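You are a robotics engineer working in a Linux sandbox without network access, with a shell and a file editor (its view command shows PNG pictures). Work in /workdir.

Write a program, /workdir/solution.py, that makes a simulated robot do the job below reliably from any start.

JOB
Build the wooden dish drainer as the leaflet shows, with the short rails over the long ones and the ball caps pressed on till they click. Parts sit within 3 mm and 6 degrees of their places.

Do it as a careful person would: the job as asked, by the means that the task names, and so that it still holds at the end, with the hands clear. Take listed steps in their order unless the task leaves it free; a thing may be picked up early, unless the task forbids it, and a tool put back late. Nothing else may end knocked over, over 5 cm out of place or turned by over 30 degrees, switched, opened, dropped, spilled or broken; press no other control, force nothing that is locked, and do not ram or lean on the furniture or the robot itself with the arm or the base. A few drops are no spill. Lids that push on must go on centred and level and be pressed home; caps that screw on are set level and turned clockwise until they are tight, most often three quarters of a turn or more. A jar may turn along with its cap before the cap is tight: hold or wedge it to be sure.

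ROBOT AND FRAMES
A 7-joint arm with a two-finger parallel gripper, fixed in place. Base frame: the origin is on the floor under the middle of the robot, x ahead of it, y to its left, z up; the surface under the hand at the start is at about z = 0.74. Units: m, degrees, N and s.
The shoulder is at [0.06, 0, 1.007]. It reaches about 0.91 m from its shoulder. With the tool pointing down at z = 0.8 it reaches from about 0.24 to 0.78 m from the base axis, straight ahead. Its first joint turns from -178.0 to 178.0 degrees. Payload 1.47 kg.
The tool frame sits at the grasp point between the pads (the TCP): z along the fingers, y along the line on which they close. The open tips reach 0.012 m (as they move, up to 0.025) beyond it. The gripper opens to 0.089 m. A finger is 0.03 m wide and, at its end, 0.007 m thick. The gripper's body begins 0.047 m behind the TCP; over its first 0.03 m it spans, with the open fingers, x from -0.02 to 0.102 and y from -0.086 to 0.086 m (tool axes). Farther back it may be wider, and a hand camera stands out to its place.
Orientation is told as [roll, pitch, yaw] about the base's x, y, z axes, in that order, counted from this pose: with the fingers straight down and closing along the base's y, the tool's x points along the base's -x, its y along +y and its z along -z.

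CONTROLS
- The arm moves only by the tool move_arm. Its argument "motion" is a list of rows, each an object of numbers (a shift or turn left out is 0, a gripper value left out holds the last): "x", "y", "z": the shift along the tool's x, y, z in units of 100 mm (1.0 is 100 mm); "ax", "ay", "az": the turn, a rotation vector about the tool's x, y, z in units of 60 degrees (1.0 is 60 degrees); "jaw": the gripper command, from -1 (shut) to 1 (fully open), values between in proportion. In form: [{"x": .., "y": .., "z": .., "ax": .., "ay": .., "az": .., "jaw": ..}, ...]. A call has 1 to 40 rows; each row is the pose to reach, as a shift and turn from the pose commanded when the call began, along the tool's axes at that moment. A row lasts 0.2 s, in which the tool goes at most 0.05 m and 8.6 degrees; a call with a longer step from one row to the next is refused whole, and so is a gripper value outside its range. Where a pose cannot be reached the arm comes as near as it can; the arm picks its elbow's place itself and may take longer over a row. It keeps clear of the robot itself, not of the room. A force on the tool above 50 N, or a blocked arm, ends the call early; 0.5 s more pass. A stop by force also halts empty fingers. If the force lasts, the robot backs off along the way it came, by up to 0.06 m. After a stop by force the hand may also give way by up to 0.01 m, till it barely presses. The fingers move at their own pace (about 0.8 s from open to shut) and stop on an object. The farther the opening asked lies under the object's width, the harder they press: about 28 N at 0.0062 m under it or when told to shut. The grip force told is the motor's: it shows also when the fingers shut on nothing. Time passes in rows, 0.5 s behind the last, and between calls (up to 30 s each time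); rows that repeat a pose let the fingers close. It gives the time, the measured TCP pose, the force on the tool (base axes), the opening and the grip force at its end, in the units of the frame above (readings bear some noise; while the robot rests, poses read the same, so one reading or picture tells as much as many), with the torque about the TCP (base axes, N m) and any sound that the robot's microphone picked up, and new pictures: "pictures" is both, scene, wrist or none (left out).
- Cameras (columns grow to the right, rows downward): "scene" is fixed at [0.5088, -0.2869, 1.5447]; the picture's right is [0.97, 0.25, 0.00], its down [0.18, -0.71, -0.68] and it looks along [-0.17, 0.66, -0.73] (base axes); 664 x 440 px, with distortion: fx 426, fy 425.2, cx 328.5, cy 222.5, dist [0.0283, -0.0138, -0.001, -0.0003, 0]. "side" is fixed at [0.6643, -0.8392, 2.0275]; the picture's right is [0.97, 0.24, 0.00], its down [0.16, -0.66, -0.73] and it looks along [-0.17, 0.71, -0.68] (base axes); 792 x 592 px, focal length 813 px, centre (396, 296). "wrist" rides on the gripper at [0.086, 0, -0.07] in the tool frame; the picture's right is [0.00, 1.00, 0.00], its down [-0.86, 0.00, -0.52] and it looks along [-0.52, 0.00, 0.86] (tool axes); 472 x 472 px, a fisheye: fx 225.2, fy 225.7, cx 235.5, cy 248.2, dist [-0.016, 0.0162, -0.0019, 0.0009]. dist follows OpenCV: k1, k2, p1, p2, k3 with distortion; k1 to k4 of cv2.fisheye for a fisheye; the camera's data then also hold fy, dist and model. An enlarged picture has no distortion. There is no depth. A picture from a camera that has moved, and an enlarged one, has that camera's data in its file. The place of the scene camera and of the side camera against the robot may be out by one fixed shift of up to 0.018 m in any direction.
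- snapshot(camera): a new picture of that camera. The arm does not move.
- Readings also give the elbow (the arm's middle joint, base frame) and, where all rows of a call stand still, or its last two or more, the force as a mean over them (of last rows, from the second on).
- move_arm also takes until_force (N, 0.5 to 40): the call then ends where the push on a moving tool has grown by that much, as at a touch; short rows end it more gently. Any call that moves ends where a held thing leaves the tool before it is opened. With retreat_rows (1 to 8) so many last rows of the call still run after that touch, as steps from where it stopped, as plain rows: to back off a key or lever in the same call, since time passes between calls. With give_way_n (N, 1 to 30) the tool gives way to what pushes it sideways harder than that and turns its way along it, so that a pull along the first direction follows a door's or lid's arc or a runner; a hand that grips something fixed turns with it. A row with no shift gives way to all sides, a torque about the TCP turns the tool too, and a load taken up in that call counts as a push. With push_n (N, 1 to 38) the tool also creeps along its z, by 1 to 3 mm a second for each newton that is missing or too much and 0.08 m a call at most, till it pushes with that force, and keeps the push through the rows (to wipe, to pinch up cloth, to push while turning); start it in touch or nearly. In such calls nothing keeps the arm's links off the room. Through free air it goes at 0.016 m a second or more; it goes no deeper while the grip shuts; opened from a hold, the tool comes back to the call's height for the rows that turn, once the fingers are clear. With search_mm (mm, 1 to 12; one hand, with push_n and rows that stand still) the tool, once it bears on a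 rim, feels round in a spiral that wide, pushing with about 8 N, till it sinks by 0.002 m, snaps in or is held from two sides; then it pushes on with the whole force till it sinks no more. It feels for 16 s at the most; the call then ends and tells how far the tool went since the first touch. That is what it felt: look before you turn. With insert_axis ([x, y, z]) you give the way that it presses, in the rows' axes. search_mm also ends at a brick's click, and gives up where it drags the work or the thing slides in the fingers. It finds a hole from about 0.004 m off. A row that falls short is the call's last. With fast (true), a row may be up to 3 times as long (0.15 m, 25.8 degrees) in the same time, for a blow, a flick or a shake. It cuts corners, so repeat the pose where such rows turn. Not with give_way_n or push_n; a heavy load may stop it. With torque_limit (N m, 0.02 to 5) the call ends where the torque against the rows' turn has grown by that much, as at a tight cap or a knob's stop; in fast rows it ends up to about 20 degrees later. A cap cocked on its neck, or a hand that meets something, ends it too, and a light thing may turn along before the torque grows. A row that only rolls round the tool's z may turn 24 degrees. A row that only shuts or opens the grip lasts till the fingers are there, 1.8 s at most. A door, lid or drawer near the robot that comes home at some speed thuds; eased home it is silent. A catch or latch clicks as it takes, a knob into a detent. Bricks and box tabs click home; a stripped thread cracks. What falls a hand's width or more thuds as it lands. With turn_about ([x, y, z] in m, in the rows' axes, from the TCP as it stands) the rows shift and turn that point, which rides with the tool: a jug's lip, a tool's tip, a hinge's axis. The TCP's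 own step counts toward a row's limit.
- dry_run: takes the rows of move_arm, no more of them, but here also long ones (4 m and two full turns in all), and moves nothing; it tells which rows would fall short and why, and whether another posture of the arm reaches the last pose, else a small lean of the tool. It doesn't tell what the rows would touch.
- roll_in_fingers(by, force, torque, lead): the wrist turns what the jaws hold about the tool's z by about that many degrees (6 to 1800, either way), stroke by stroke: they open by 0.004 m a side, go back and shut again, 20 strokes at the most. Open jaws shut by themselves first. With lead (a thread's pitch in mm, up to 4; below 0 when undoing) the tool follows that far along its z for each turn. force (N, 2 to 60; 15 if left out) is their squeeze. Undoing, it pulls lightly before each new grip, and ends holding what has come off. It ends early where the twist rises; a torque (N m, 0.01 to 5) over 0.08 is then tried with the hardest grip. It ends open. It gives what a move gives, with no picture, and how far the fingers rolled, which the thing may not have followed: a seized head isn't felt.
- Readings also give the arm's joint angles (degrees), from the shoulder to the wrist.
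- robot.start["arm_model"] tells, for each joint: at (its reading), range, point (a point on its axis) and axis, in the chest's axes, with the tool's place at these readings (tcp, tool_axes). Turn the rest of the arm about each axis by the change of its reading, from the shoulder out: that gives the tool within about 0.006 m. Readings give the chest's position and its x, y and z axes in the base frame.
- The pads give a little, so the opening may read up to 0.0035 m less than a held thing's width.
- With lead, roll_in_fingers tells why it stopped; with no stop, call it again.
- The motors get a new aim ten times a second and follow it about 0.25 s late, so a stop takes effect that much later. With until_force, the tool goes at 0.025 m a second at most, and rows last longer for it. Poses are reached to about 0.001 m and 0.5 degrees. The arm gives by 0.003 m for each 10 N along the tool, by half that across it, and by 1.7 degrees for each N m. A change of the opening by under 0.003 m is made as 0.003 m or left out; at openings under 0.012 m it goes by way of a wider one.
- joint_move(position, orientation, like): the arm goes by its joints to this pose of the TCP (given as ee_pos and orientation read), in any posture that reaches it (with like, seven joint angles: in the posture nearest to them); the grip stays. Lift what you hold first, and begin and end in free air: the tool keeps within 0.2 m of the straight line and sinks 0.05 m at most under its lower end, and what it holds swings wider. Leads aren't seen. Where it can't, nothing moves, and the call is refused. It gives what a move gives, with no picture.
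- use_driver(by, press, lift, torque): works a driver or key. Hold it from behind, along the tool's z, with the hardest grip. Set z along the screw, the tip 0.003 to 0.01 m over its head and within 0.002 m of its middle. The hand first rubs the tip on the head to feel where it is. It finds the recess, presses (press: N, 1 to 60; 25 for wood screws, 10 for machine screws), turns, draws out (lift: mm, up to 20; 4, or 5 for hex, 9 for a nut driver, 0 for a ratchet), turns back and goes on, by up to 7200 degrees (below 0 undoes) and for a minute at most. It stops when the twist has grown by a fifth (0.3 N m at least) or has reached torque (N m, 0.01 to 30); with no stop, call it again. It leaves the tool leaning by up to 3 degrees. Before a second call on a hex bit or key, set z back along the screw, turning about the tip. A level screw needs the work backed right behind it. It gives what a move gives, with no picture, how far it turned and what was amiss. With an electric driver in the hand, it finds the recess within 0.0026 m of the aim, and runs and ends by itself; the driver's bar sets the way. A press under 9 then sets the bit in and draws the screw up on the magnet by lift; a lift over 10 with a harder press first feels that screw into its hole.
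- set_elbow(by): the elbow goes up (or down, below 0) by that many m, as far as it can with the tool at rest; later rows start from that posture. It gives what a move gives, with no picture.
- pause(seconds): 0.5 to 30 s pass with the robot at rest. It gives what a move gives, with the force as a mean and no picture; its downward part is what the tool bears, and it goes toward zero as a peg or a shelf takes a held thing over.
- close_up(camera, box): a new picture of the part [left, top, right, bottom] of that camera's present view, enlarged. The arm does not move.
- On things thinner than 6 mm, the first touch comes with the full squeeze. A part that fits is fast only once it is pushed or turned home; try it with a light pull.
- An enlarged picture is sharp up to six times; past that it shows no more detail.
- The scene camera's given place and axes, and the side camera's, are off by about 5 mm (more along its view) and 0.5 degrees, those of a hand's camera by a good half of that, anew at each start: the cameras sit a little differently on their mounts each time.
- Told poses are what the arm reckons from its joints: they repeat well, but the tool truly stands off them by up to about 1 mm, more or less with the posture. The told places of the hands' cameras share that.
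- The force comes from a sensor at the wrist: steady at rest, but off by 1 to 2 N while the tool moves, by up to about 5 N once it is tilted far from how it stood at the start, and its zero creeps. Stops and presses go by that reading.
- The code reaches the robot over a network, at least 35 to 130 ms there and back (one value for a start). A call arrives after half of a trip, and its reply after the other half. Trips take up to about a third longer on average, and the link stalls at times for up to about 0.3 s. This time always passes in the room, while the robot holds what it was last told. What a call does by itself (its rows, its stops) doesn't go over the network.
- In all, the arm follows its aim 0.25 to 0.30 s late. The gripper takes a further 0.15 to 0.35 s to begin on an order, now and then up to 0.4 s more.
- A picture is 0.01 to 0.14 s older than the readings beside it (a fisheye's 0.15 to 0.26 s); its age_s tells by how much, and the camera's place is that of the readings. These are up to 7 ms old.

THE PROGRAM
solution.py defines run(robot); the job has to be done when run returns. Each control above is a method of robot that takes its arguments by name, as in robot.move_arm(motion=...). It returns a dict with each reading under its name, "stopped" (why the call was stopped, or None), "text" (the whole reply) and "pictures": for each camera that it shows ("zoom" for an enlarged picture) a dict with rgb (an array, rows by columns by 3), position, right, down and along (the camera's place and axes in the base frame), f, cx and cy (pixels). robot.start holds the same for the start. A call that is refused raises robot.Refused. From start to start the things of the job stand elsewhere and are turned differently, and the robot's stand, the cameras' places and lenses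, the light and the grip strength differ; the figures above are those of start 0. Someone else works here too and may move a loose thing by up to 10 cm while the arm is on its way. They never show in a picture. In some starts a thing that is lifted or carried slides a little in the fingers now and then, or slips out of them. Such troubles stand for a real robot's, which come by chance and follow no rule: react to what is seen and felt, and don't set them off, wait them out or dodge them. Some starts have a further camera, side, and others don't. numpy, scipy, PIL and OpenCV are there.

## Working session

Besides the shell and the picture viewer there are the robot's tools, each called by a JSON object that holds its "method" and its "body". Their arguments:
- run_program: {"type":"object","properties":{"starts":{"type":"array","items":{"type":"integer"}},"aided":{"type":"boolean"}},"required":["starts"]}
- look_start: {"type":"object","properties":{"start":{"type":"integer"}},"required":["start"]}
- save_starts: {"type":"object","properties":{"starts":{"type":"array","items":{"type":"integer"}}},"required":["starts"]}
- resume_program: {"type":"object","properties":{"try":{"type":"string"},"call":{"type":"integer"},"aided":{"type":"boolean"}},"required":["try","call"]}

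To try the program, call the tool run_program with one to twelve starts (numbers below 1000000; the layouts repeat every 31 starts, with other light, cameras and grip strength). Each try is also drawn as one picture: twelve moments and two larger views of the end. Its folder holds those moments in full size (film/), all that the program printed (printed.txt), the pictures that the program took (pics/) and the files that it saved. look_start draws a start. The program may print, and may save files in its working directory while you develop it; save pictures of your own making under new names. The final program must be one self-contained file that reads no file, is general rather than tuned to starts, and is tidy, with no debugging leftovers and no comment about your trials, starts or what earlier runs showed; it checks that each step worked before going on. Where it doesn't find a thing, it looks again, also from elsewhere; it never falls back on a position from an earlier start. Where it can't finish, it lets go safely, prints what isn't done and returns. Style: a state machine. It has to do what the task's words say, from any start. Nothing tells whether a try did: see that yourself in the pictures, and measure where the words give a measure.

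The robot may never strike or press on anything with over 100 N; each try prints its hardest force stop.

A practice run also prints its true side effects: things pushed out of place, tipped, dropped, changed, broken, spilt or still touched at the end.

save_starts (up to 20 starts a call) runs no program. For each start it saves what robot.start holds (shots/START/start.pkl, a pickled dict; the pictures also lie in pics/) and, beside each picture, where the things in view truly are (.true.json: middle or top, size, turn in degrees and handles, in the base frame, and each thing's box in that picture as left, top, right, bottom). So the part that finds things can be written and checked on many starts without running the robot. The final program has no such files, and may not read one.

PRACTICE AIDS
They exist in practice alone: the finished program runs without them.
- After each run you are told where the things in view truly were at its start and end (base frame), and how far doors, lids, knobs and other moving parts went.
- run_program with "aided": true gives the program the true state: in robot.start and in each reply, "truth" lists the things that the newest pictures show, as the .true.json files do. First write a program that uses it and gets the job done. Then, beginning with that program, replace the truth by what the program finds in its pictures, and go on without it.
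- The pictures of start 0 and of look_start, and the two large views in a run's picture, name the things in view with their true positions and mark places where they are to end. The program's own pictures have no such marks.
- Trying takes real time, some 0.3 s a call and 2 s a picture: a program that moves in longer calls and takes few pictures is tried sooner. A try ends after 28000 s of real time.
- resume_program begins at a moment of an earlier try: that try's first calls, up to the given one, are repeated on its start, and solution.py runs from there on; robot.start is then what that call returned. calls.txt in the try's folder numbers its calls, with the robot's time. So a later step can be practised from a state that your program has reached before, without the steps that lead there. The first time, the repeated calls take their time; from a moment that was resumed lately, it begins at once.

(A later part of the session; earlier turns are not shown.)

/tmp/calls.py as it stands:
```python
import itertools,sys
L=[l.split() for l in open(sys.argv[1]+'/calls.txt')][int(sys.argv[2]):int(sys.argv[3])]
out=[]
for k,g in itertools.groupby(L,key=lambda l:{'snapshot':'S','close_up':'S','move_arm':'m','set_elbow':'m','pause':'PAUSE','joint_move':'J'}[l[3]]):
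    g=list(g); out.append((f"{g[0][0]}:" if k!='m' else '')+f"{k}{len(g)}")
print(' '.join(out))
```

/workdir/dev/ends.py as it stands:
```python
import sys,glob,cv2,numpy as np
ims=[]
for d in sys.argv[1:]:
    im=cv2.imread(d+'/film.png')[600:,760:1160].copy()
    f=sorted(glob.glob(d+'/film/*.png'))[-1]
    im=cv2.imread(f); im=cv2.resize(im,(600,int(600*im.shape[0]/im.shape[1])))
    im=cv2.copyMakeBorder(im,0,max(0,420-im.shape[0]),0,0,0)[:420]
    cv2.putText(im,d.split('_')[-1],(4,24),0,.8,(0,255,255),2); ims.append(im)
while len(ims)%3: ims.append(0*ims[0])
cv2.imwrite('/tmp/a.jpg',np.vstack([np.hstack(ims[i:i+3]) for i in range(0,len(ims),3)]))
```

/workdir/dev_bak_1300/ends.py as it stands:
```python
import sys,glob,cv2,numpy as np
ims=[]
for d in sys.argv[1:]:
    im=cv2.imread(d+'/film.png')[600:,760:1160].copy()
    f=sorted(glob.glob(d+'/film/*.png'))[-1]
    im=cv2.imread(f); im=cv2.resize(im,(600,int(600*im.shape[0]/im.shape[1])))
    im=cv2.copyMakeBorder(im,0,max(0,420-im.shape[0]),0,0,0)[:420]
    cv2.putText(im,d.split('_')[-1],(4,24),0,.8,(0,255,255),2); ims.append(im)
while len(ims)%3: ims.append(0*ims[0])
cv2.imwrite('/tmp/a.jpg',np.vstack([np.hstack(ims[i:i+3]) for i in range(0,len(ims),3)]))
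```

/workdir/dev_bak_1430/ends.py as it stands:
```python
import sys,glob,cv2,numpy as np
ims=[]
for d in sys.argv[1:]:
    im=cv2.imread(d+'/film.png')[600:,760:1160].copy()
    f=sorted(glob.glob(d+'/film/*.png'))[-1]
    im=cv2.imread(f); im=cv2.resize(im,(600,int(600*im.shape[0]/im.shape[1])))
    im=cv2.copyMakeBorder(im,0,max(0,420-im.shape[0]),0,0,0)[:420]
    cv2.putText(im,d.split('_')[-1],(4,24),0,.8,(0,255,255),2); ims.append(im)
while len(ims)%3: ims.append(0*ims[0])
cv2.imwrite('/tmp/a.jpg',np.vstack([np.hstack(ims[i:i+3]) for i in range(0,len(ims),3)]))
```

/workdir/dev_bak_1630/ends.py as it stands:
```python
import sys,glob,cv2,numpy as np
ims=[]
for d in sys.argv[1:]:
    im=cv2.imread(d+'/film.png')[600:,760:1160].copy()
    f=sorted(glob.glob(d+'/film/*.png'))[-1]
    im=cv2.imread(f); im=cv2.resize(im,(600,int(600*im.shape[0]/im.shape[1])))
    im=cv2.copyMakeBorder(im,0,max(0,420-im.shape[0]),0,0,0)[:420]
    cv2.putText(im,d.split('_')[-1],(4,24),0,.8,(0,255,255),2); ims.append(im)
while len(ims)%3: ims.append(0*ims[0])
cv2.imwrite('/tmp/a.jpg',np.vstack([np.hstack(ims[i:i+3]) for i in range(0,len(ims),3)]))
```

View /tmp/ends059.jpg

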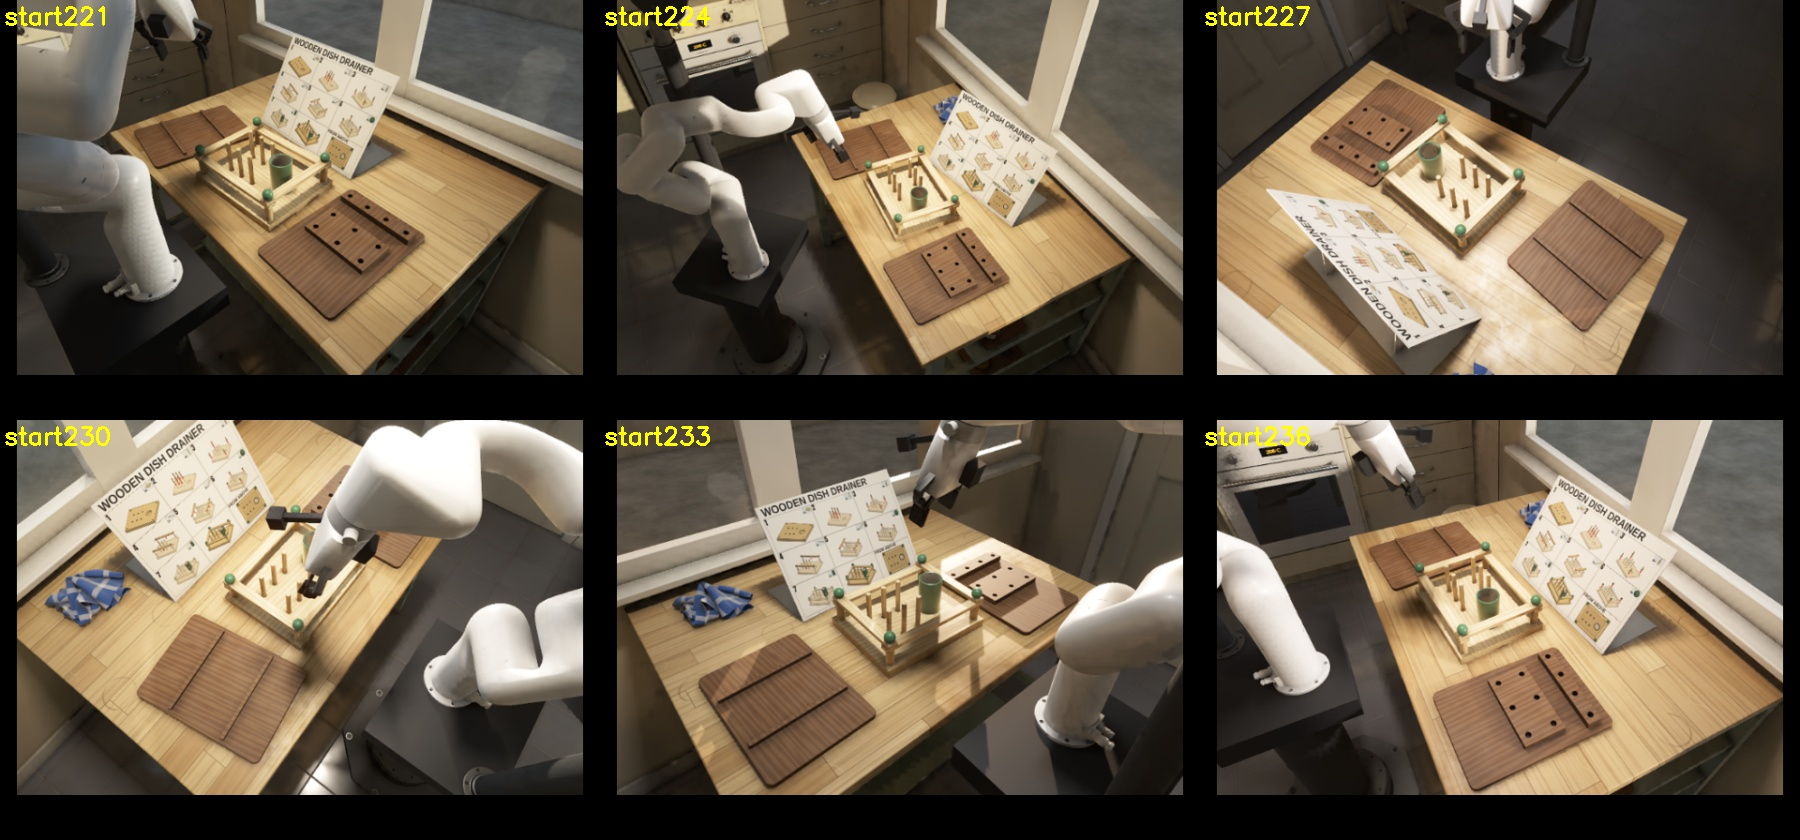

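{"method": "run_program", "body": {"starts": [227,219,222,225,228,231]}}

```text
start 227: the program ran to its end; ended at 1247 s after 623 calls; force stops 0; side effects: none; picture: runs/060_start227/film.png
truly, at the start (base frame, m): drilled drainer board middle [0.531, 0.138, 0.752], turned -98.0 degrees; plate peg middle [0.46, -0.095, 0.807], turned -90.0 degrees; plate peg middle [0.46, -0.165, 0.807], turned -90.0 degrees; plate peg middle [0.46, -0.235, 0.807], turned -90.0 degrees; plate peg middle [0.52, -0.095, 0.807], turned -90.0 degrees; plate peg middle [0.52, -0.165, 0.807], turned -90.0 degrees; plate peg middle [0.52, -0.235, 0.807], turned -90.0 degrees; corner post middle [0.6, -0.078, 0.8], turned -90.0 degrees; corner post middle [0.6, -0.136, 0.8], turned -90.0 degrees; corner post middle [0.6, -0.194, 0.8], turned -90.0 degrees; corner post middle [0.6, -0.252, 0.8], turned -90.0 degrees; long rail middle [0.505, 0.591, 0.767], turned -11.0 degrees; short rail middle [0.494, 0.536, 0.767], turned -11.0 degrees; long rail middle [0.484, 0.481, 0.767], turned -11.0 degrees; short rail middle [0.473, 0.426, 0.767], turned -11.0 degrees; cutlery pot middle [0.37, -0.225, 0.807], turned -90.0 degrees
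truly, at the end (base frame, m): drilled drainer board middle [0.531, 0.138, 0.752], turned -98.0 degrees; plate peg middle [0.577, 0.175, 0.801], turned -23.0 degrees; plate peg middle [0.504, 0.23, 0.801], turned -53.0 degrees; plate peg middle [0.491, 0.143, 0.801], turned -9.0 degrees; plate peg middle [0.583, 0.219, 0.801], turned -54.0 degrees; plate peg middle [0.57, 0.132, 0.801], turned -23.0 degrees; plate peg middle [0.498, 0.187, 0.801], turned -9.0 degrees; corner post middle [0.651, 0.254, 0.794], turned 7.0 degrees; corner post middle [0.613, -0.007, 0.794], turned -23.0 degrees; corner post middle [0.449, 0.283, 0.794], turned 82.0 degrees; corner post middle [0.411, 0.022, 0.794], turned -53.0 degrees; long rail middle [0.431, 0.153, 0.815], turned 82.0 degrees; short rail middle [0.512, 0.008, 0.825], turned 172.0 degrees; long rail middle [0.633, 0.124, 0.815], turned -98.0 degrees; short rail middle [0.55, 0.269, 0.825], turned -8.0 degrees; cutlery pot middle [0.52, 0.067, 0.801], turned 46.0 degrees
The dish drainer is built.

start 219: the program ran to its end; ended at 924 s after 501 calls; force stops 0; side effects: none; picture: runs/060_start219/film.png
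truly, at the start (base frame, m): drilled drainer board middle [0.526, 0.03, 0.752], turned -93.0 degrees; plate peg middle [0.46, -0.195, 0.807], turned -90.0 degrees; plate peg middle [0.46, -0.265, 0.807], turned -90.0 degrees; plate peg middle [0.46, -0.335, 0.807], turned -90.0 degrees; plate peg middle [0.52, -0.195, 0.807], turned -90.0 degrees; plate peg middle [0.52, -0.265, 0.807], turned -90.0 degrees; plate peg middle [0.52, -0.335, 0.807], turned -90.0 degrees; corner post middle [0.6, -0.178, 0.8], turned -90.0 degrees; corner post middle [0.6, -0.236, 0.8], turned -90.0 degrees; corner post middle [0.6, -0.294, 0.8], turned -90.0 degrees; corner post middle [0.6, -0.352, 0.8], turned -90.0 degrees; long rail middle [0.467, 0.478, 0.767], turned 4.0 degrees; short rail middle [0.472, 0.422, 0.767], turned 4.0 degrees; long rail middle [0.476, 0.367, 0.767], turned 4.0 degrees; short rail middle [0.481, 0.311, 0.767], turned 4.0 degrees; cutlery pot middle [0.369, -0.3, 0.807], turned 162.0 degrees
truly, at the end (base frame, m): drilled drainer board middle [0.526, 0.03, 0.752], turned -93.0 degrees; plate peg middle [0.568, 0.072, 0.801], turned -3.0 degrees; plate peg middle [0.49, 0.12, 0.801], turned -48.0 degrees; plate peg middle [0.486, 0.032, 0.801], turned 12.0 degrees; plate peg middle [0.57, 0.116, 0.801], turned -48.0 degrees; plate peg middle [0.566, 0.028, 0.801], turned -3.0 degrees; plate peg middle [0.488, 0.076, 0.801], turned -1.0 degrees; corner post middle [0.635, 0.156, 0.794], turned -3.0 degrees; corner post middle [0.621, -0.107, 0.794], turned -33.0 degrees; corner post middle [0.431, 0.167, 0.794], turned 87.0 degrees; corner post middle [0.417, -0.097, 0.794], turned -78.0 degrees; long rail middle [0.424, 0.036, 0.815], turned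 -93.0 degrees; short rail middle [0.519, -0.102, 0.825], turned -3.0 degrees; long rail middle [0.628, 0.025, 0.815], turned -93.0 degrees; short rail middle [0.533, 0.162, 0.825], turned -3.0 degrees; cutlery pot middle [0.522, -0.042, 0.801], turned -82.0 degrees
The dish drainer is built.

start 222: the program ran to its end; ended at 960 s after 507 calls; force stops 0; side effects: none; picture: runs/060_start222/film.png
truly, at the start (base frame, m): drilled drainer board middle [0.423, 0.454, 0.752], turned -48.0 degrees; plate peg middle [0.569, 0.223, 0.807], turned -45.0 degrees; plate peg middle [0.619, 0.173, 0.807], turned -45.0 degrees; plate peg middle [0.668, 0.124, 0.807], turned -45.0 degrees; plate peg middle [0.612, 0.265, 0.807], turned -45.0 degrees; plate peg middle [0.661, 0.216, 0.807], turned -45.0 degrees; plate peg middle [0.711, 0.166, 0.807], turned -45.0 degrees; corner post middle [0.656, 0.334, 0.8], turned -45.0 degrees; corner post middle [0.697, 0.293, 0.8], turned -45.0 degrees; corner post middle [0.738, 0.252, 0.8], turned -45.0 degrees; corner post middle [0.779, 0.211, 0.8], turned -45.0 degrees; long rail middle [0.125, 0.752, 0.767], turned 43.0 degrees; short rail middle [0.163, 0.712, 0.767], turned 43.0 degrees; long rail middle [0.201, 0.671, 0.767], turned 43.0 degrees; short rail middle [0.24, 0.63, 0.767], turned 43.0 degrees; cutlery pot middle [0.584, 0.085, 0.807], turned 114.0 degrees
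truly, at the end (base frame, m): drilled drainer board middle [0.423, 0.454, 0.752], turned -48.0 degrees; plate peg middle [0.424, 0.513, 0.801], turned 27.0 degrees; plate peg middle [0.334, 0.493, 0.801], turned -3.0 degrees; plate peg middle [0.393, 0.427, 0.801], turned 42.0 degrees; plate peg middle [0.394, 0.546, 0.801], turned -18.0 degrees; plate peg middle [0.453, 0.481, 0.801], turned 42.0 degrees; plate peg middle [0.364, 0.46, 0.801], turned 43.0 degrees; corner post middle [0.411, 0.621, 0.794], turned 42.0 degrees; corner post middle [0.588, 0.425, 0.794], turned 27.0 degrees; corner post middle [0.259, 0.484, 0.794], turned 12.0 degrees; corner post middle [0.436, 0.288, 0.794], turned 42.0 degrees; long rail middle [0.348, 0.386, 0.815], turned 132.0 degrees; short rail middle [0.512, 0.356, 0.825], turned 42.0 degrees; long rail middle [0.499, 0.523, 0.815], turned 132.0 degrees; short rail middle [0.335, 0.552, 0.825], turned 42.0 degrees; cutlery pot middle [0.471, 0.401, 0.801], turned -129.0 degrees
The dish drainer is built.

start 225: the program ran to its end; ended at 918 s after 498 calls; force stops 0; side effects: none; picture: runs/060_start225/film.png
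truly, at the start (base frame, m): drilled drainer board middle [0.38, 0.507, 0.752], turned -38.0 degrees; plate peg middle [0.499, 0.293, 0.807], turned -45.0 degrees; plate peg middle [0.548, 0.244, 0.807], turned -45.0 degrees; plate peg middle [0.598, 0.194, 0.807], turned -45.0 degrees; plate peg middle [0.541, 0.336, 0.807], turned -45.0 degrees; plate peg middle [0.59, 0.286, 0.807], turned -45.0 degrees; plate peg middle [0.64, 0.237, 0.807], turned -45.0 degrees; corner post middle [0.586, 0.404, 0.8], turned -45.0 degrees; corner post middle [0.627, 0.363, 0.8], turned -45.0 degrees; corner post middle [0.668, 0.322, 0.8], turned -45.0 degrees; corner post middle [0.709, 0.281, 0.8], turned -45.0 degrees; long rail middle [0.041, 0.748, 0.767], turned 46.0 degrees; short rail middle [0.081, 0.709, 0.767], turned 46.0 degrees; long rail middle [0.121, 0.669, 0.767], turned 46.0 degrees; short rail middle [0.161, 0.63, 0.767], turned 46.0 degrees; cutlery pot middle [0.543, 0.164, 0.807], turned -77.0 degrees
truly, at the end (base frame, m): drilled drainer board middle [0.38, 0.507, 0.752], turned -38.0 degrees; plate peg middle [0.371, 0.566, 0.801], turned 52.0 degrees; plate peg middle [0.286, 0.53, 0.801], turned -53.0 degrees; plate peg middle [0.356, 0.476, 0.801], turned -68.0 degrees; plate peg middle [0.336, 0.593, 0.801], turned -10.0 degrees; plate peg middle [0.405, 0.539, 0.801], turned 37.0 degrees; plate peg middle [0.321, 0.503, 0.801], turned 54.0 degrees; corner post middle [0.339, 0.669, 0.794], turned 52.0 degrees; corner post middle [0.547, 0.507, 0.794], turned 83.0 degrees; corner post middle [0.214, 0.508, 0.794], turned 52.0 degrees; corner post middle [0.422, 0.346, 0.794], turned -39.0 degrees; long rail middle [0.317, 0.428, 0.815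], turned 142.0 degrees; short rail middle [0.484, 0.426, 0.825], turned 52.0 degrees; long rail middle [0.443, 0.588, 0.815], turned 142.0 degrees; short rail middle [0.276, 0.589, 0.825], turned 52.0 degrees; cutlery pot middle [0.437, 0.462, 0.801], turned -130.0 degrees
The dish drainer is built.

start 228: the program ran to its end; ended at 899 s after 501 calls; force stops 0; side effects: none; picture: runs/060_start228/film.png
truly, at the start (base frame, m): drilled drainer board middle [0.51, -0.05, 0.752], turned -90.0 degrees; plate peg middle [0.46, -0.295, 0.807], turned -90.0 degrees; plate peg middle [0.46, -0.365, 0.807], turned -90.0 degrees; plate peg middle [0.46, -0.435, 0.807], turned -90.0 degrees; plate peg middle [0.52, -0.295, 0.807], turned -90.0 degrees; plate peg middle [0.52, -0.365, 0.807], turned -90.0 degrees; plate peg middle [0.52, -0.435, 0.807], turned -90.0 degrees; corner post middle [0.6, -0.278, 0.8], turned -90.0 degrees; corner post middle [0.6, -0.336, 0.8], turned -90.0 degrees; corner post middle [0.6, -0.394, 0.8], turned -90.0 degrees; corner post middle [0.6, -0.452, 0.8], turned -90.0 degrees; long rail middle [0.488, 0.346, 0.767], turned -1.0 degrees; short rail middle [0.487, 0.29, 0.767], turned -1.0 degrees; long rail middle [0.486, 0.234, 0.767], turned -1.0 degrees; short rail middle [0.485, 0.178, 0.767], turned -1.0 degrees; cutlery pot middle [0.359, -0.393, 0.807], turned 150.0 degrees
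truly, at the end (base frame, m): drilled drainer board middle [0.51, -0.05, 0.752], turned -90.0 degrees; plate peg middle [0.55, -0.006, 0.801], turned -120.0 degrees; plate peg middle [0.47, 0.038, 0.801], turned -45.0 degrees; plate peg middle [0.47, -0.05, 0.801], turned -105.0 degrees; plate peg middle [0.55, 0.038, 0.801], turned -60.0 degrees; plate peg middle [0.55, -0.05, 0.801], turned -119.0 degrees; plate peg middle [0.47, -0.006, 0.801], turned -120.0 degrees; corner post middle [0.612, 0.082, 0.794], turned 0.0 degrees; corner post middle [0.612, -0.182, 0.794], turned -30.0 degrees; corner post middle [0.408, 0.082, 0.794], turned 1.0 degrees; corner post middle [0.408, -0.182, 0.794], turned 0.0 degrees; long rail middle [0.409, -0.05, 0.815], turned -90.0 degrees; short rail middle [0.51, -0.182, 0.825], turned 0.0 degrees; long rail middle [0.613, -0.05, 0.815], turned -90.0 degrees; short rail middle [0.51, 0.082, 0.825], turned 0.0 degrees; cutlery pot middle [0.51, -0.122, 0.801], turned 116.0 degrees
The dish drainer is built.

start 231: the program ran to its end; ended at 878 s after 492 calls; force stops 0; side effects: none; picture: runs/060_start231/film.png
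truly, at the start (base frame, m): drilled drainer board middle [0.366, -0.308, 0.752], turned -129.0 degrees; plate peg middle [0.152, -0.428, 0.807], turned -135.0 degrees; plate peg middle [0.103, -0.477, 0.807], turned -135.0 degrees; plate peg middle [0.053, -0.527, 0.807], turned -135.0 degrees; plate peg middle [0.195, -0.47, 0.807], turned -135.0 degrees; plate peg middle [0.145, -0.52, 0.807], turned -135.0 degrees; plate peg middle [0.096, -0.569, 0.807], turned -135.0 degrees; corner post middle [0.263, -0.515, 0.8], turned -135.0 degrees; corner post middle [0.222, -0.556, 0.8], turned -135.0 degrees; corner post middle [0.181, -0.597, 0.8], turned -135.0 degrees; corner post middle [0.14, -0.638, 0.8], turned -135.0 degrees; long rail middle [0.641, 0.027, 0.767], turned -47.0 degrees; short rail middle [0.6, -0.012, 0.767], turned -47.0 degrees; long rail middle [0.559, -0.05, 0.767], turned -47.0 degrees; short rail middle [0.519, -0.088, 0.767], turned -47.0 degrees; cutlery pot middle [-0.003, -0.456, 0.807], turned -135.0 degrees
truly, at the end (base frame, m): drilled drainer board middle [0.367, -0.308, 0.752], turned -130.0 degrees; plate peg middle [0.425, -0.3, 0.801], turned -40.0 degrees; plate peg middle [0.392, -0.215, 0.801], turned -85.0 degrees; plate peg middle [0.336, -0.283, 0.801], turned -145.0 degrees; plate peg middle [0.453, -0.266, 0.801], turned -99.0 degrees; plate peg middle [0.397, -0.334, 0.801], turned -160.0 degrees; plate peg middle [0.364, -0.249, 0.801], turned -39.0 degrees; corner post middle [0.53, -0.271, 0.794], turned -25.0 degrees; corner post middle [0.362, -0.475, 0.794], turned -114.0 degrees; corner post middle [0.372, -0.142, 0.794], turned -39.0 degrees; corner post middle [0.204, -0.345, 0.794], turned -114.0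 degrees; long rail middle [0.289, -0.244, 0.815], turned -130.0 degrees; short rail middle [0.283, -0.41, 0.825], turned -39.0 degrees; long rail middle [0.446, -0.374, 0.815], turned -130.0 degrees; short rail middle [0.45, -0.207, 0.825], turned -39.0 degrees; cutlery pot middle [0.32, -0.364, 0.801], turned -160.0 degrees
The dish drainer is built.
```

```bash
cd /workdir; cmp solution.py final_v5.py && echo same; for r in runs/060_start*; do echo $r $(grep pause $r/calls.txt | cut -d' ' -f1); tail -n 2 $r/printed.txt; done; python3 dev/ends.py runs/060_start*
```

```text
same
runs/060_start219
The dish drainer is built.
runs/060_start222
The dish drainer is built.
runs/060_start225
The dish drainer is built.
runs/060_start227 214 215 577 578
The dish drainer is built.
runs/060_start228
The dish drainer is built.
runs/060_start231
The dish drainer is built.
```

View /tmp/a.jpg

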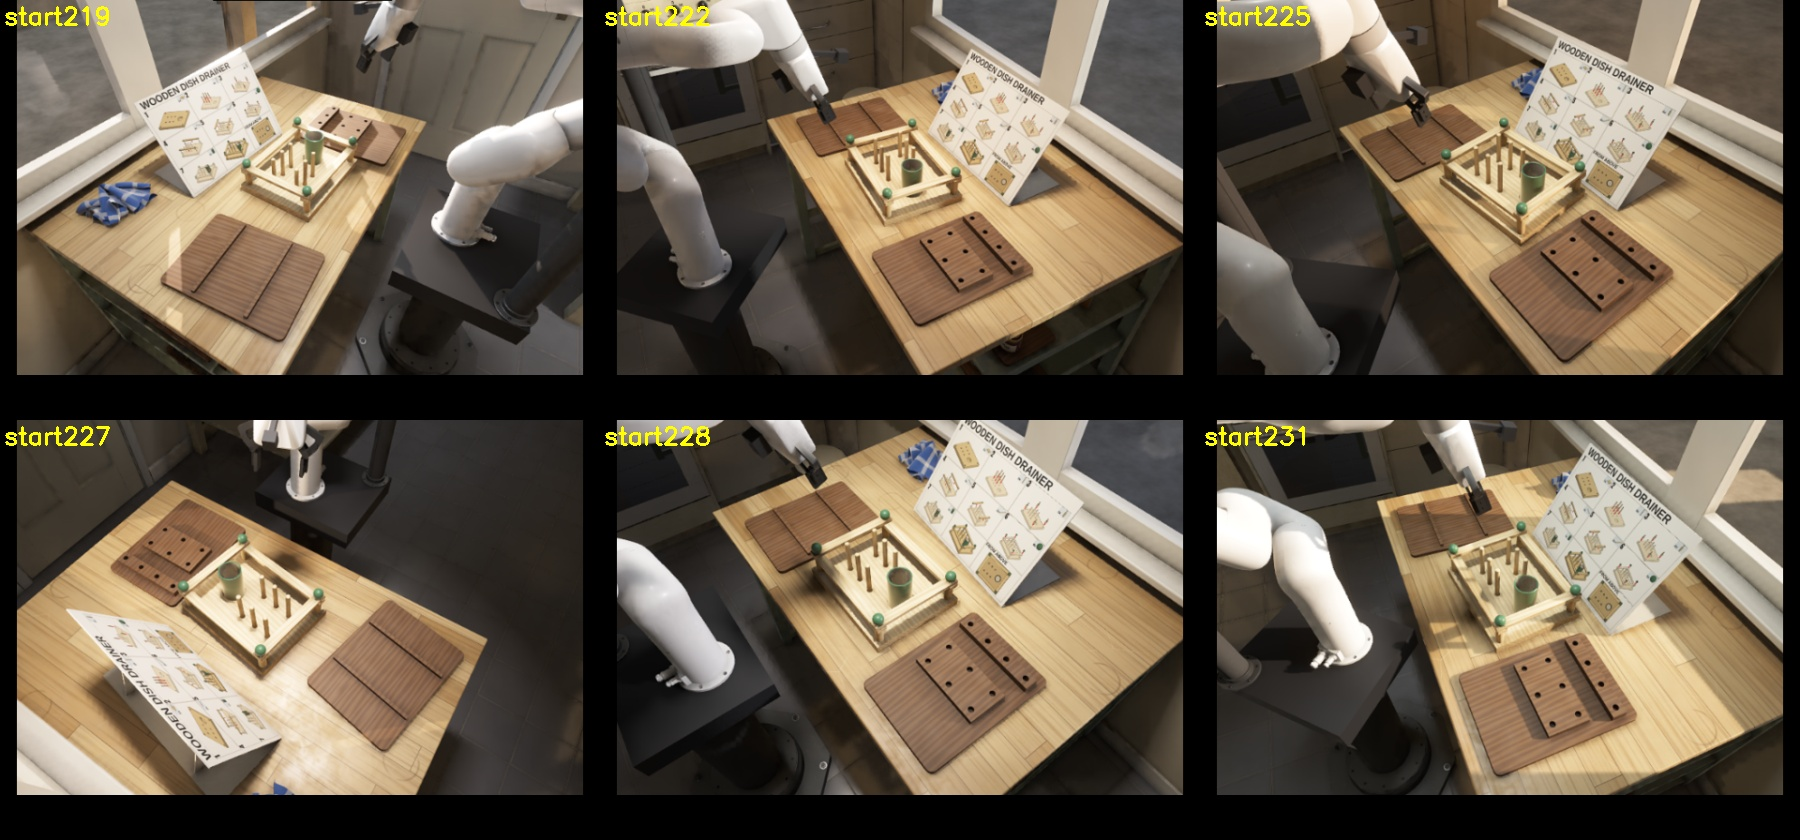

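```bash
cd /workdir; python3 /tmp/calls.py runs/060_start227 208 222; echo ....; python3 /tmp/calls.py runs/060_start227 570 584; cat runs/060_start227/printed.txt
```

```text
209:S1 m4 214:PAUSE2 m2 218:S1 m1 220:S1 m1 222:S1
....
m6 577:PAUSE2 m3 582:S1 m2
The dish drainer is built.
```

{"method": "run_program", "body": {"starts": [234,237,239,240,242,243]}}

```text
start 234: the program ran to its end; ended at 873 s after 500 calls; force stops 0; side effects: none; picture: runs/061_start234/film.png
truly, at the start (base frame, m): drilled drainer board middle [0.535, 0.021, 0.752], turned -89.0 degrees; plate peg middle [0.46, -0.245, 0.807], turned -90.0 degrees; plate peg middle [0.46, -0.315, 0.807], turned -90.0 degrees; plate peg middle [0.46, -0.385, 0.807], turned -90.0 degrees; plate peg middle [0.52, -0.245, 0.807], turned -90.0 degrees; plate peg middle [0.52, -0.315, 0.807], turned -90.0 degrees; plate peg middle [0.52, -0.385, 0.807], turned -90.0 degrees; corner post middle [0.6, -0.228, 0.8], turned -90.0 degrees; corner post middle [0.6, -0.286, 0.8], turned -90.0 degrees; corner post middle [0.6, -0.344, 0.8], turned -90.0 degrees; corner post middle [0.6, -0.402, 0.8], turned -90.0 degrees; long rail middle [0.461, 0.433, 0.767], turned -2.0 degrees; short rail middle [0.46, 0.377, 0.767], turned -2.0 degrees; long rail middle [0.458, 0.321, 0.767], turned -2.0 degrees; short rail middle [0.457, 0.265, 0.767], turned -2.0 degrees; cutlery pot middle [0.389, -0.334, 0.807], turned 96.0 degrees
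truly, at the end (base frame, m): drilled drainer board middle [0.535, 0.021, 0.752], turned -89.0 degrees; plate peg middle [0.575, 0.066, 0.801], turned 1.0 degrees; plate peg middle [0.494, 0.109, 0.801], turned -74.0 degrees; plate peg middle [0.495, 0.021, 0.801], turned 16.0 degrees; plate peg middle [0.574, 0.11, 0.801], turned -44.0 degrees; plate peg middle [0.575, 0.022, 0.801], turned 1.0 degrees; plate peg middle [0.495, 0.065, 0.801], turned 1.0 degrees; corner post middle [0.636, 0.155, 0.794], turned 31.0 degrees; corner post middle [0.64, -0.109, 0.794], turned -59.0 degrees; corner post middle [0.432, 0.152, 0.794], turned 1.0 degrees; corner post middle [0.436, -0.112, 0.794], turned -74.0 degrees; long rail middle [0.434, 0.02, 0.815], turned -89.0 degrees; short rail middle [0.537, -0.111, 0.825], turned 1.0 degrees; long rail middle [0.638, 0.023, 0.815], turned -89.0 degrees; short rail middle [0.534, 0.153, 0.825], turned 1.0 degrees; cutlery pot middle [0.537, -0.051, 0.801], turned 52.0 degrees
The dish drainer is built.

start 237: the program ran to its end; ended at 991 s after 536 calls; force stops 0; side effects: none; picture: runs/061_start237/film.png
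truly, at the start (base frame, m): drilled drainer board middle [0.419, 0.45, 0.752], turned -46.0 degrees; plate peg middle [0.569, 0.223, 0.807], turned -45.0 degrees; plate peg middle [0.619, 0.173, 0.807], turned -45.0 degrees; plate peg middle [0.668, 0.124, 0.807], turned -45.0 degrees; plate peg middle [0.612, 0.265, 0.807], turned -45.0 degrees; plate peg middle [0.661, 0.216, 0.807], turned -45.0 degrees; plate peg middle [0.711, 0.166, 0.807], turned -45.0 degrees; corner post middle [0.656, 0.334, 0.8], turned -45.0 degrees; corner post middle [0.697, 0.293, 0.8], turned -45.0 degrees; corner post middle [0.738, 0.252, 0.8], turned -45.0 degrees; corner post middle [0.779, 0.211, 0.8], turned -45.0 degrees; long rail middle [0.096, 0.727, 0.767], turned 54.0 degrees; short rail middle [0.141, 0.694, 0.767], turned 54.0 degrees; long rail middle [0.186, 0.661, 0.767], turned 54.0 degrees; short rail middle [0.232, 0.629, 0.767], turned 54.0 degrees; cutlery pot middle [0.598, 0.067, 0.807], turned -45.0 degrees
truly, at the end (base frame, m): drilled drainer board middle [0.419, 0.45, 0.752], turned -46.0 degrees; plate peg middle [0.417, 0.51, 0.801], turned 29.0 degrees; plate peg middle [0.329, 0.485, 0.801], turned 56.0 degrees; plate peg middle [0.39, 0.422, 0.801], turned 45.0 degrees; plate peg middle [0.386, 0.541, 0.801], turned -16.0 degrees; plate peg middle [0.447, 0.478, 0.801], turned 44.0 degrees; plate peg middle [0.36, 0.454, 0.801], turned 44.0 degrees; corner post middle [0.401, 0.616, 0.794], turned 44.0 degrees; corner post middle [0.584, 0.426, 0.794], turned 29.0 degrees; corner post middle [0.254, 0.474, 0.794], turned 13.0 degrees; corner post middle [0.437, 0.285, 0.794], turned -92.0 degrees; long rail middle [0.346, 0.38, 0.815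], turned 134.0 degrees; short rail middle [0.511, 0.355, 0.825], turned 44.0 degrees; long rail middle [0.493, 0.522, 0.815], turned 134.0 degrees; short rail middle [0.328, 0.545, 0.825], turned 44.0 degrees; cutlery pot middle [0.468, 0.399, 0.801], turned 89.0 degrees
Not done: a post seems out of place.

start 239: the program ran to its end; ended at 1001 s after 556 calls; force stops 0; side effects: none; picture: runs/061_start239/film.png
truly, at the start (base frame, m): drilled drainer board middle [0.439, 0.37, 0.752], turned -45.0 degrees; plate peg middle [0.569, 0.152, 0.807], turned -45.0 degrees; plate peg middle [0.619, 0.102, 0.807], turned -45.0 degrees; plate peg middle [0.668, 0.053, 0.807], turned -45.0 degrees; plate peg middle [0.612, 0.194, 0.807], turned -45.0 degrees; plate peg middle [0.661, 0.145, 0.807], turned -45.0 degrees; plate peg middle [0.711, 0.095, 0.807], turned -45.0 degrees; corner post middle [0.656, 0.263, 0.8], turned -45.0 degrees; corner post middle [0.697, 0.222, 0.8], turned -45.0 degrees; corner post middle [0.738, 0.181, 0.8], turned -45.0 degrees; corner post middle [0.779, 0.14, 0.8], turned -45.0 degrees; long rail middle [0.089, 0.646, 0.767], turned 41.0 degrees; short rail middle [0.125, 0.603, 0.767], turned 41.0 degrees; long rail middle [0.162, 0.561, 0.767], turned 41.0 degrees; short rail middle [0.198, 0.518, 0.767], turned 41.0 degrees; cutlery pot middle [0.598, -0.004, 0.807], turned -45.0 degrees
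truly, at the end (base frame, m): drilled drainer board middle [0.439, 0.37, 0.752], turned -45.0 degrees; plate peg middle [0.437, 0.429, 0.801], turned 45.0 degrees; plate peg middle [0.349, 0.404, 0.801], turned 0.0 degrees; plate peg middle [0.411, 0.341, 0.801], turned -75.0 degrees; plate peg middle [0.406, 0.46, 0.801], turned 0.0 degrees; plate peg middle [0.468, 0.398, 0.801], turned -75.0 degrees; plate peg middle [0.38, 0.373, 0.801], turned 45.0 degrees; corner post middle [0.419, 0.536, 0.794], turned 45.0 degrees; corner post middle [0.605, 0.348, 0.794], turned 15.0 degrees; corner post middle [0.274, 0.391, 0.794], turned 45.0 degrees; corner post middle [0.461, 0.204, 0.794], turned -90.0 degrees; long rail middle [0.367, 0.298, 0.815], turned 135.0 degrees; short rail middle [0.533, 0.277, 0.825], turned 45.0 degrees; long rail middle [0.512, 0.442, 0.815], turned -45.0 degrees; short rail middle [0.346, 0.463, 0.825], turned 45.0 degrees; cutlery pot middle [0.49, 0.318, 0.801], turned -90.0 degrees
The dish drainer is built.

start 240: the program ran to its end; ended at 868 s after 471 calls; force stops 0; side effects: none; picture: runs/061_start240/film.png
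truly, at the start (base frame, m): drilled drainer board middle [0.533, 0.114, 0.752], turned -94.0 degrees; plate peg middle [0.46, -0.145, 0.807], turned -90.0 degrees; plate peg middle [0.46, -0.215, 0.807], turned -90.0 degrees; plate peg middle [0.46, -0.285, 0.807], turned -90.0 degrees; plate peg middle [0.52, -0.145, 0.807], turned -90.0 degrees; plate peg middle [0.52, -0.215, 0.807], turned -90.0 degrees; plate peg middle [0.52, -0.285, 0.807], turned -90.0 degrees; corner post middle [0.6, -0.128, 0.8], turned -90.0 degrees; corner post middle [0.6, -0.186, 0.8], turned -90.0 degrees; corner post middle [0.6, -0.244, 0.8], turned -90.0 degrees; corner post middle [0.6, -0.302, 0.8], turned -90.0 degrees; long rail middle [0.477, 0.548, 0.767], turned 5.0 degrees; short rail middle [0.482, 0.492, 0.767], turned 5.0 degrees; long rail middle [0.487, 0.437, 0.767], turned 5.0 degrees; short rail middle [0.492, 0.381, 0.767], turned 5.0 degrees; cutlery pot middle [0.37, -0.275, 0.807], turned -90.0 degrees
truly, at the end (base frame, m): drilled drainer board middle [0.533, 0.114, 0.752], turned -94.0 degrees; plate peg middle [0.576, 0.155, 0.801], turned -19.0 degrees; plate peg middle [0.499, 0.205, 0.801], turned -34.0 degrees; plate peg middle [0.494, 0.117, 0.801], turned -4.0 degrees; plate peg middle [0.579, 0.199, 0.801], turned -49.0 degrees; plate peg middle [0.573, 0.111, 0.801], turned -4.0 degrees; plate peg middle [0.496, 0.161, 0.801], turned -4.0 degrees; corner post middle [0.645, 0.239, 0.794], turned 41.0 degrees; corner post middle [0.626, -0.025, 0.794], turned -19.0 degrees; corner post middle [0.441, 0.253, 0.794], turned 86.0 degrees; corner post middle [0.423, -0.01, 0.794], turned -63.0 degrees; long rail middle [0.432, 0.122, 0.815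], turned 86.0 degrees; short rail middle [0.524, -0.018, 0.825], turned -4.0 degrees; long rail middle [0.636, 0.107, 0.815], turned -94.0 degrees; short rail middle [0.543, 0.246, 0.825], turned -4.0 degrees; cutlery pot middle [0.529, 0.042, 0.801], turned 40.0 degrees
The dish drainer is built.

start 242: the program ran to its end; ended at 887 s after 480 calls; force stops 0; side effects: none; picture: runs/061_start242/film.png
truly, at the start (base frame, m): drilled drainer board middle [0.513, 0.071, 0.752], turned -90.0 degrees; plate peg middle [0.46, -0.195, 0.807], turned -90.0 degrees; plate peg middle [0.46, -0.265, 0.807], turned -90.0 degrees; plate peg middle [0.46, -0.335, 0.807], turned -90.0 degrees; plate peg middle [0.52, -0.195, 0.807], turned -90.0 degrees; plate peg middle [0.52, -0.265, 0.807], turned -90.0 degrees; plate peg middle [0.52, -0.335, 0.807], turned -90.0 degrees; corner post middle [0.6, -0.178, 0.8], turned -90.0 degrees; corner post middle [0.6, -0.236, 0.8], turned -90.0 degrees; corner post middle [0.6, -0.294, 0.8], turned -90.0 degrees; corner post middle [0.6, -0.352, 0.8], turned -90.0 degrees; long rail middle [0.46, 0.478, 0.767], turned 0.0 degrees; short rail middle [0.46, 0.422, 0.767], turned 0.0 degrees; long rail middle [0.46, 0.366, 0.767], turned 0.0 degrees; short rail middle [0.46, 0.31, 0.767], turned 0.0 degrees; cutlery pot middle [0.37, -0.325, 0.807], turned -90.0 degrees
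truly, at the end (base frame, m): drilled drainer board middle [0.513, 0.071, 0.752], turned -90.0 degrees; plate peg middle [0.554, 0.114, 0.801], turned 0.0 degrees; plate peg middle [0.474, 0.159, 0.801], turned -45.0 degrees; plate peg middle [0.473, 0.071, 0.801], turned -1.0 degrees; plate peg middle [0.554, 0.158, 0.801], turned -46.0 degrees; plate peg middle [0.553, 0.07, 0.801], turned -1.0 degrees; plate peg middle [0.474, 0.115, 0.801], turned 0.0 degrees; corner post middle [0.616, 0.202, 0.794], turned 14.0 degrees; corner post middle [0.615, -0.062, 0.794], turned -15.0 degrees; corner post middle [0.412, 0.203, 0.794], turned 90.0 degrees; corner post middle [0.411, -0.061, 0.794], turned -75.0 degrees; long rail middle [0.412, 0.072, 0.815], turned -90.0 degrees; short rail middle [0.513, -0.061, 0.825], turned 0.0 degrees; long rail middle [0.616, 0.071, 0.815], turned -90.0 degrees; short rail middle [0.515, 0.203, 0.825], turned 0.0 degrees; cutlery pot middle [0.513, -0.001, 0.801], turned 44.0 degrees
The dish drainer is built.

start 243: the program ran to its end; ended at 1159 s after 608 calls; force stops 0; side effects: none; picture: runs/061_start243/film.png
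truly, at the start (base frame, m): drilled drainer board middle [0.482, -0.079, 0.752], turned -90.0 degrees; plate peg middle [0.41, -0.295, 0.807], turned -90.0 degrees; plate peg middle [0.41, -0.365, 0.807], turned -90.0 degrees; plate peg middle [0.41, -0.435, 0.807], turned -90.0 degrees; plate peg middle [0.47, -0.295, 0.807], turned -90.0 degrees; plate peg middle [0.47, -0.365, 0.807], turned -90.0 degrees; plate peg middle [0.47, -0.435, 0.807], turned -90.0 degrees; corner post middle [0.55, -0.278, 0.8], turned -90.0 degrees; corner post middle [0.55, -0.336, 0.8], turned -90.0 degrees; corner post middle [0.55, -0.394, 0.8], turned -90.0 degrees; corner post middle [0.55, -0.452, 0.8], turned -90.0 degrees; long rail middle [0.442, 0.387, 0.767], turned 2.0 degrees; short rail middle [0.444, 0.331, 0.767], turned 2.0 degrees; long rail middle [0.446, 0.275, 0.767], turned 2.0 degrees; short rail middle [0.448, 0.219, 0.767], turned 2.0 degrees; cutlery pot middle [0.352, -0.401, 0.807], turned -169.0 degrees
truly, at the end (base frame, m): drilled drainer board middle [0.482, -0.079, 0.752], turned -90.0 degrees; plate peg middle [0.522, -0.035, 0.801], turned -105.0 degrees; plate peg middle [0.442, 0.009, 0.801], turned -121.0 degrees; plate peg middle [0.442, -0.079, 0.801], turned -105.0 degrees; plate peg middle [0.522, 0.009, 0.801], turned -60.0 degrees; plate peg middle [0.522, -0.079, 0.801], turned -120.0 degrees; plate peg middle [0.442, -0.035, 0.801], turned -120.0 degrees; corner post middle [0.585, 0.052, 0.794], turned -15.0 degrees; corner post middle [0.584, -0.212, 0.794], turned -31.0 degrees; corner post middle [0.381, 0.053, 0.794], turned 0.0 degrees; corner post middle [0.38, -0.211, 0.794], turned -75.0 degrees; long rail middle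 [0.38, -0.079, 0.815], turned -91.0 degrees; short rail middle [0.482, -0.211, 0.825], turned 0.0 degrees; long rail middle [0.584, -0.079, 0.815], turned -90.0 degrees; short rail middle [0.483, 0.053, 0.825], turned 0.0 degrees; cutlery pot middle [0.482, -0.151, 0.801], turned 160.0 degrees
The dish drainer is built.
```

```bash
cd /workdir; for r in runs/061_start*; do echo $r $(grep pause $r/calls.txt | cut -d' ' -f1); tail -n 2 $r/printed.txt; done; python3 dev/ends.py runs/061_start*; grep -n "seems out of place" -B60 -A30 solution.py | head -220
```

```text
runs/061_start234
The dish drainer is built.
runs/061_start237 83 84
Not done: a post seems out of place.
runs/061_start239
The dish drainer is built.
runs/061_start240
The dish drainer is built.
runs/061_start242
The dish drainer is built.
runs/061_start243 303 315
The dish drainer is built.
2333-
2334-    def press_cap(self):
2335-        """Presses on a cap with the shut fingers till it clicks. One that has caught on its pin is taken off again."""
2336-        arm, cap = self.arm, self.part
2337-        tool = self.pilot.pressing_pose(cap)
2338-        self.pilot.travel(tool)
2339-        arm.grip(0)
2340-        arm.line(tool.shifted(0.011 * Z), 0.005, rest=2)
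2341-        idle = arm.force
2342-        arm.line(tool.shifted(-0.008 * Z), 0.002, until_force=3)
2343-        height = arm.pose.p[2] - tool.p[2]
2344-        if height < -0.005:
2345-            self.lose(cap.pose)
2346-            raise Setback("a ball cap is not felt on its post")
2347-        if height > 0.002:
2348-            cap.pose, cap.seat, cap.status = cap.pose.shifted(height * Z), None, ROUGH
2349-            raise Setback("a ball cap has caught on its pin")
2350-        arm.press(22, 10)
2351-        if not arm.clicked:
2352-            arm.press(34, 10)
2353-        arm.ease(idle)
2354-        self.pilot.rise()
2355-        self.presses += 1
2356-        cap.is_pressed = arm.clicked or self.presses >= self.PRESSES_PER_CAP
2357-        if cap.is_pressed and not arm.clicked:
2358-            self.flaws.append("a ball cap did not click")
2359-        return self.choose
2360-
2361-    # -- setbacks and the end
2362-
2363-    def recover(self):
2364-        """Gets the hand into free air, finds out whether it still has its load, and takes up the step again."""
2365-        arm, pilot = self.arm, self.pilot
2366-        arm.wait(1.0)
2367-        if pilot.load and not pilot.holds():
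2368-            self.part, self.last_seen, pilot.load = pilot.load, None, None
2369-            self.lose(arm.pose @ pilot.grip)
2370-            arm.wait(2.0)
2371-        arm.resync()
2372-        pilot.rise()
2373-        if not self.world.parts:
2374-            return self.find_board
2375-        if pilot.load is None or pilot.load is not self.part:
2376-            return self.choose
2377-        if self.jams >= 3:
2378-            self.rest, self.jams = pilot.plan_rest(), 1
2379-        return self.set_down if self.rest else self.carry
2380-
2381-    def inspect(self):
2382-        """Looks the finished drainer over from three sides, and goes back to a peg or pot that is out of place."""
2383-        world = self.world
2384-        self.inspections += 1
2385-        views = self.eyes.circle(world.board.pose(0.05 * Z), 0.27)
2386-        self.eyes.track(world.board, views)
2387-        astray = [part for part in world.parts if part.seat and self.eyes.is_astray(part, views)]
2388-        unpinned = [part for part in astray if part.kind in (PEG, POT)]
2389-        if unpinned and self.inspections < self.INSPECTIONS:
2390-            for part in unpinned:
2391-                part.seat, part.status = None, ROUGH
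2392-            return self.choose
2393:        self.flaws += [f"a {part.kind.name} seems out of place" for part in astray]
2394-        return self.withdraw
2395-
2396-    def give_up(self):
2397-        """Sets down what the hand holds: on a free spot if there is a way to one, or else straight below."""
2398-        arm, pilot = self.arm, self.pilot
2399-        arm.wait(1.0)
2400-        arm.resync()
2401-        if pilot.load:
2402-            with suppress(Setback):
2403-                pilot.rise()
2404-                pilot.travel(pilot.plan_rest() or arm.aim)
2405-            arm.line(arm.aim.shifted(-0.2 * Z), 0.005, until_force=3)
2406-            pilot.let_go()
2407-        pilot.rise()
2408-        return self.withdraw
2409-
2410-    def withdraw(self):
2411-        """Takes the open hand well clear of the table."""
2412-        self.pilot.travel(self.arm.overlook(bearing(self.arm.pose.p - self.arm.shoulder), 0.34), FULL_GAP)
2413-        return self.report
2414-
2415-    def report(self):
2416-        """Says what is done and what is not."""
2417-        missing = [seat.kind.name for seat in self.world.empty_seats()]
2418-        if missing:
2419-            counts = ", ".join(f"{missing.count(name)} x {name}" for name in dict.fromkeys(missing))
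2420-            self.flaws.append(f"{counts} still to be fitted ({self.trouble})")
2421-        print(f"Not done: {'; '.join(self.flaws)}." if self.flaws else "The dish drainer is built.")
2422-
2423-
```

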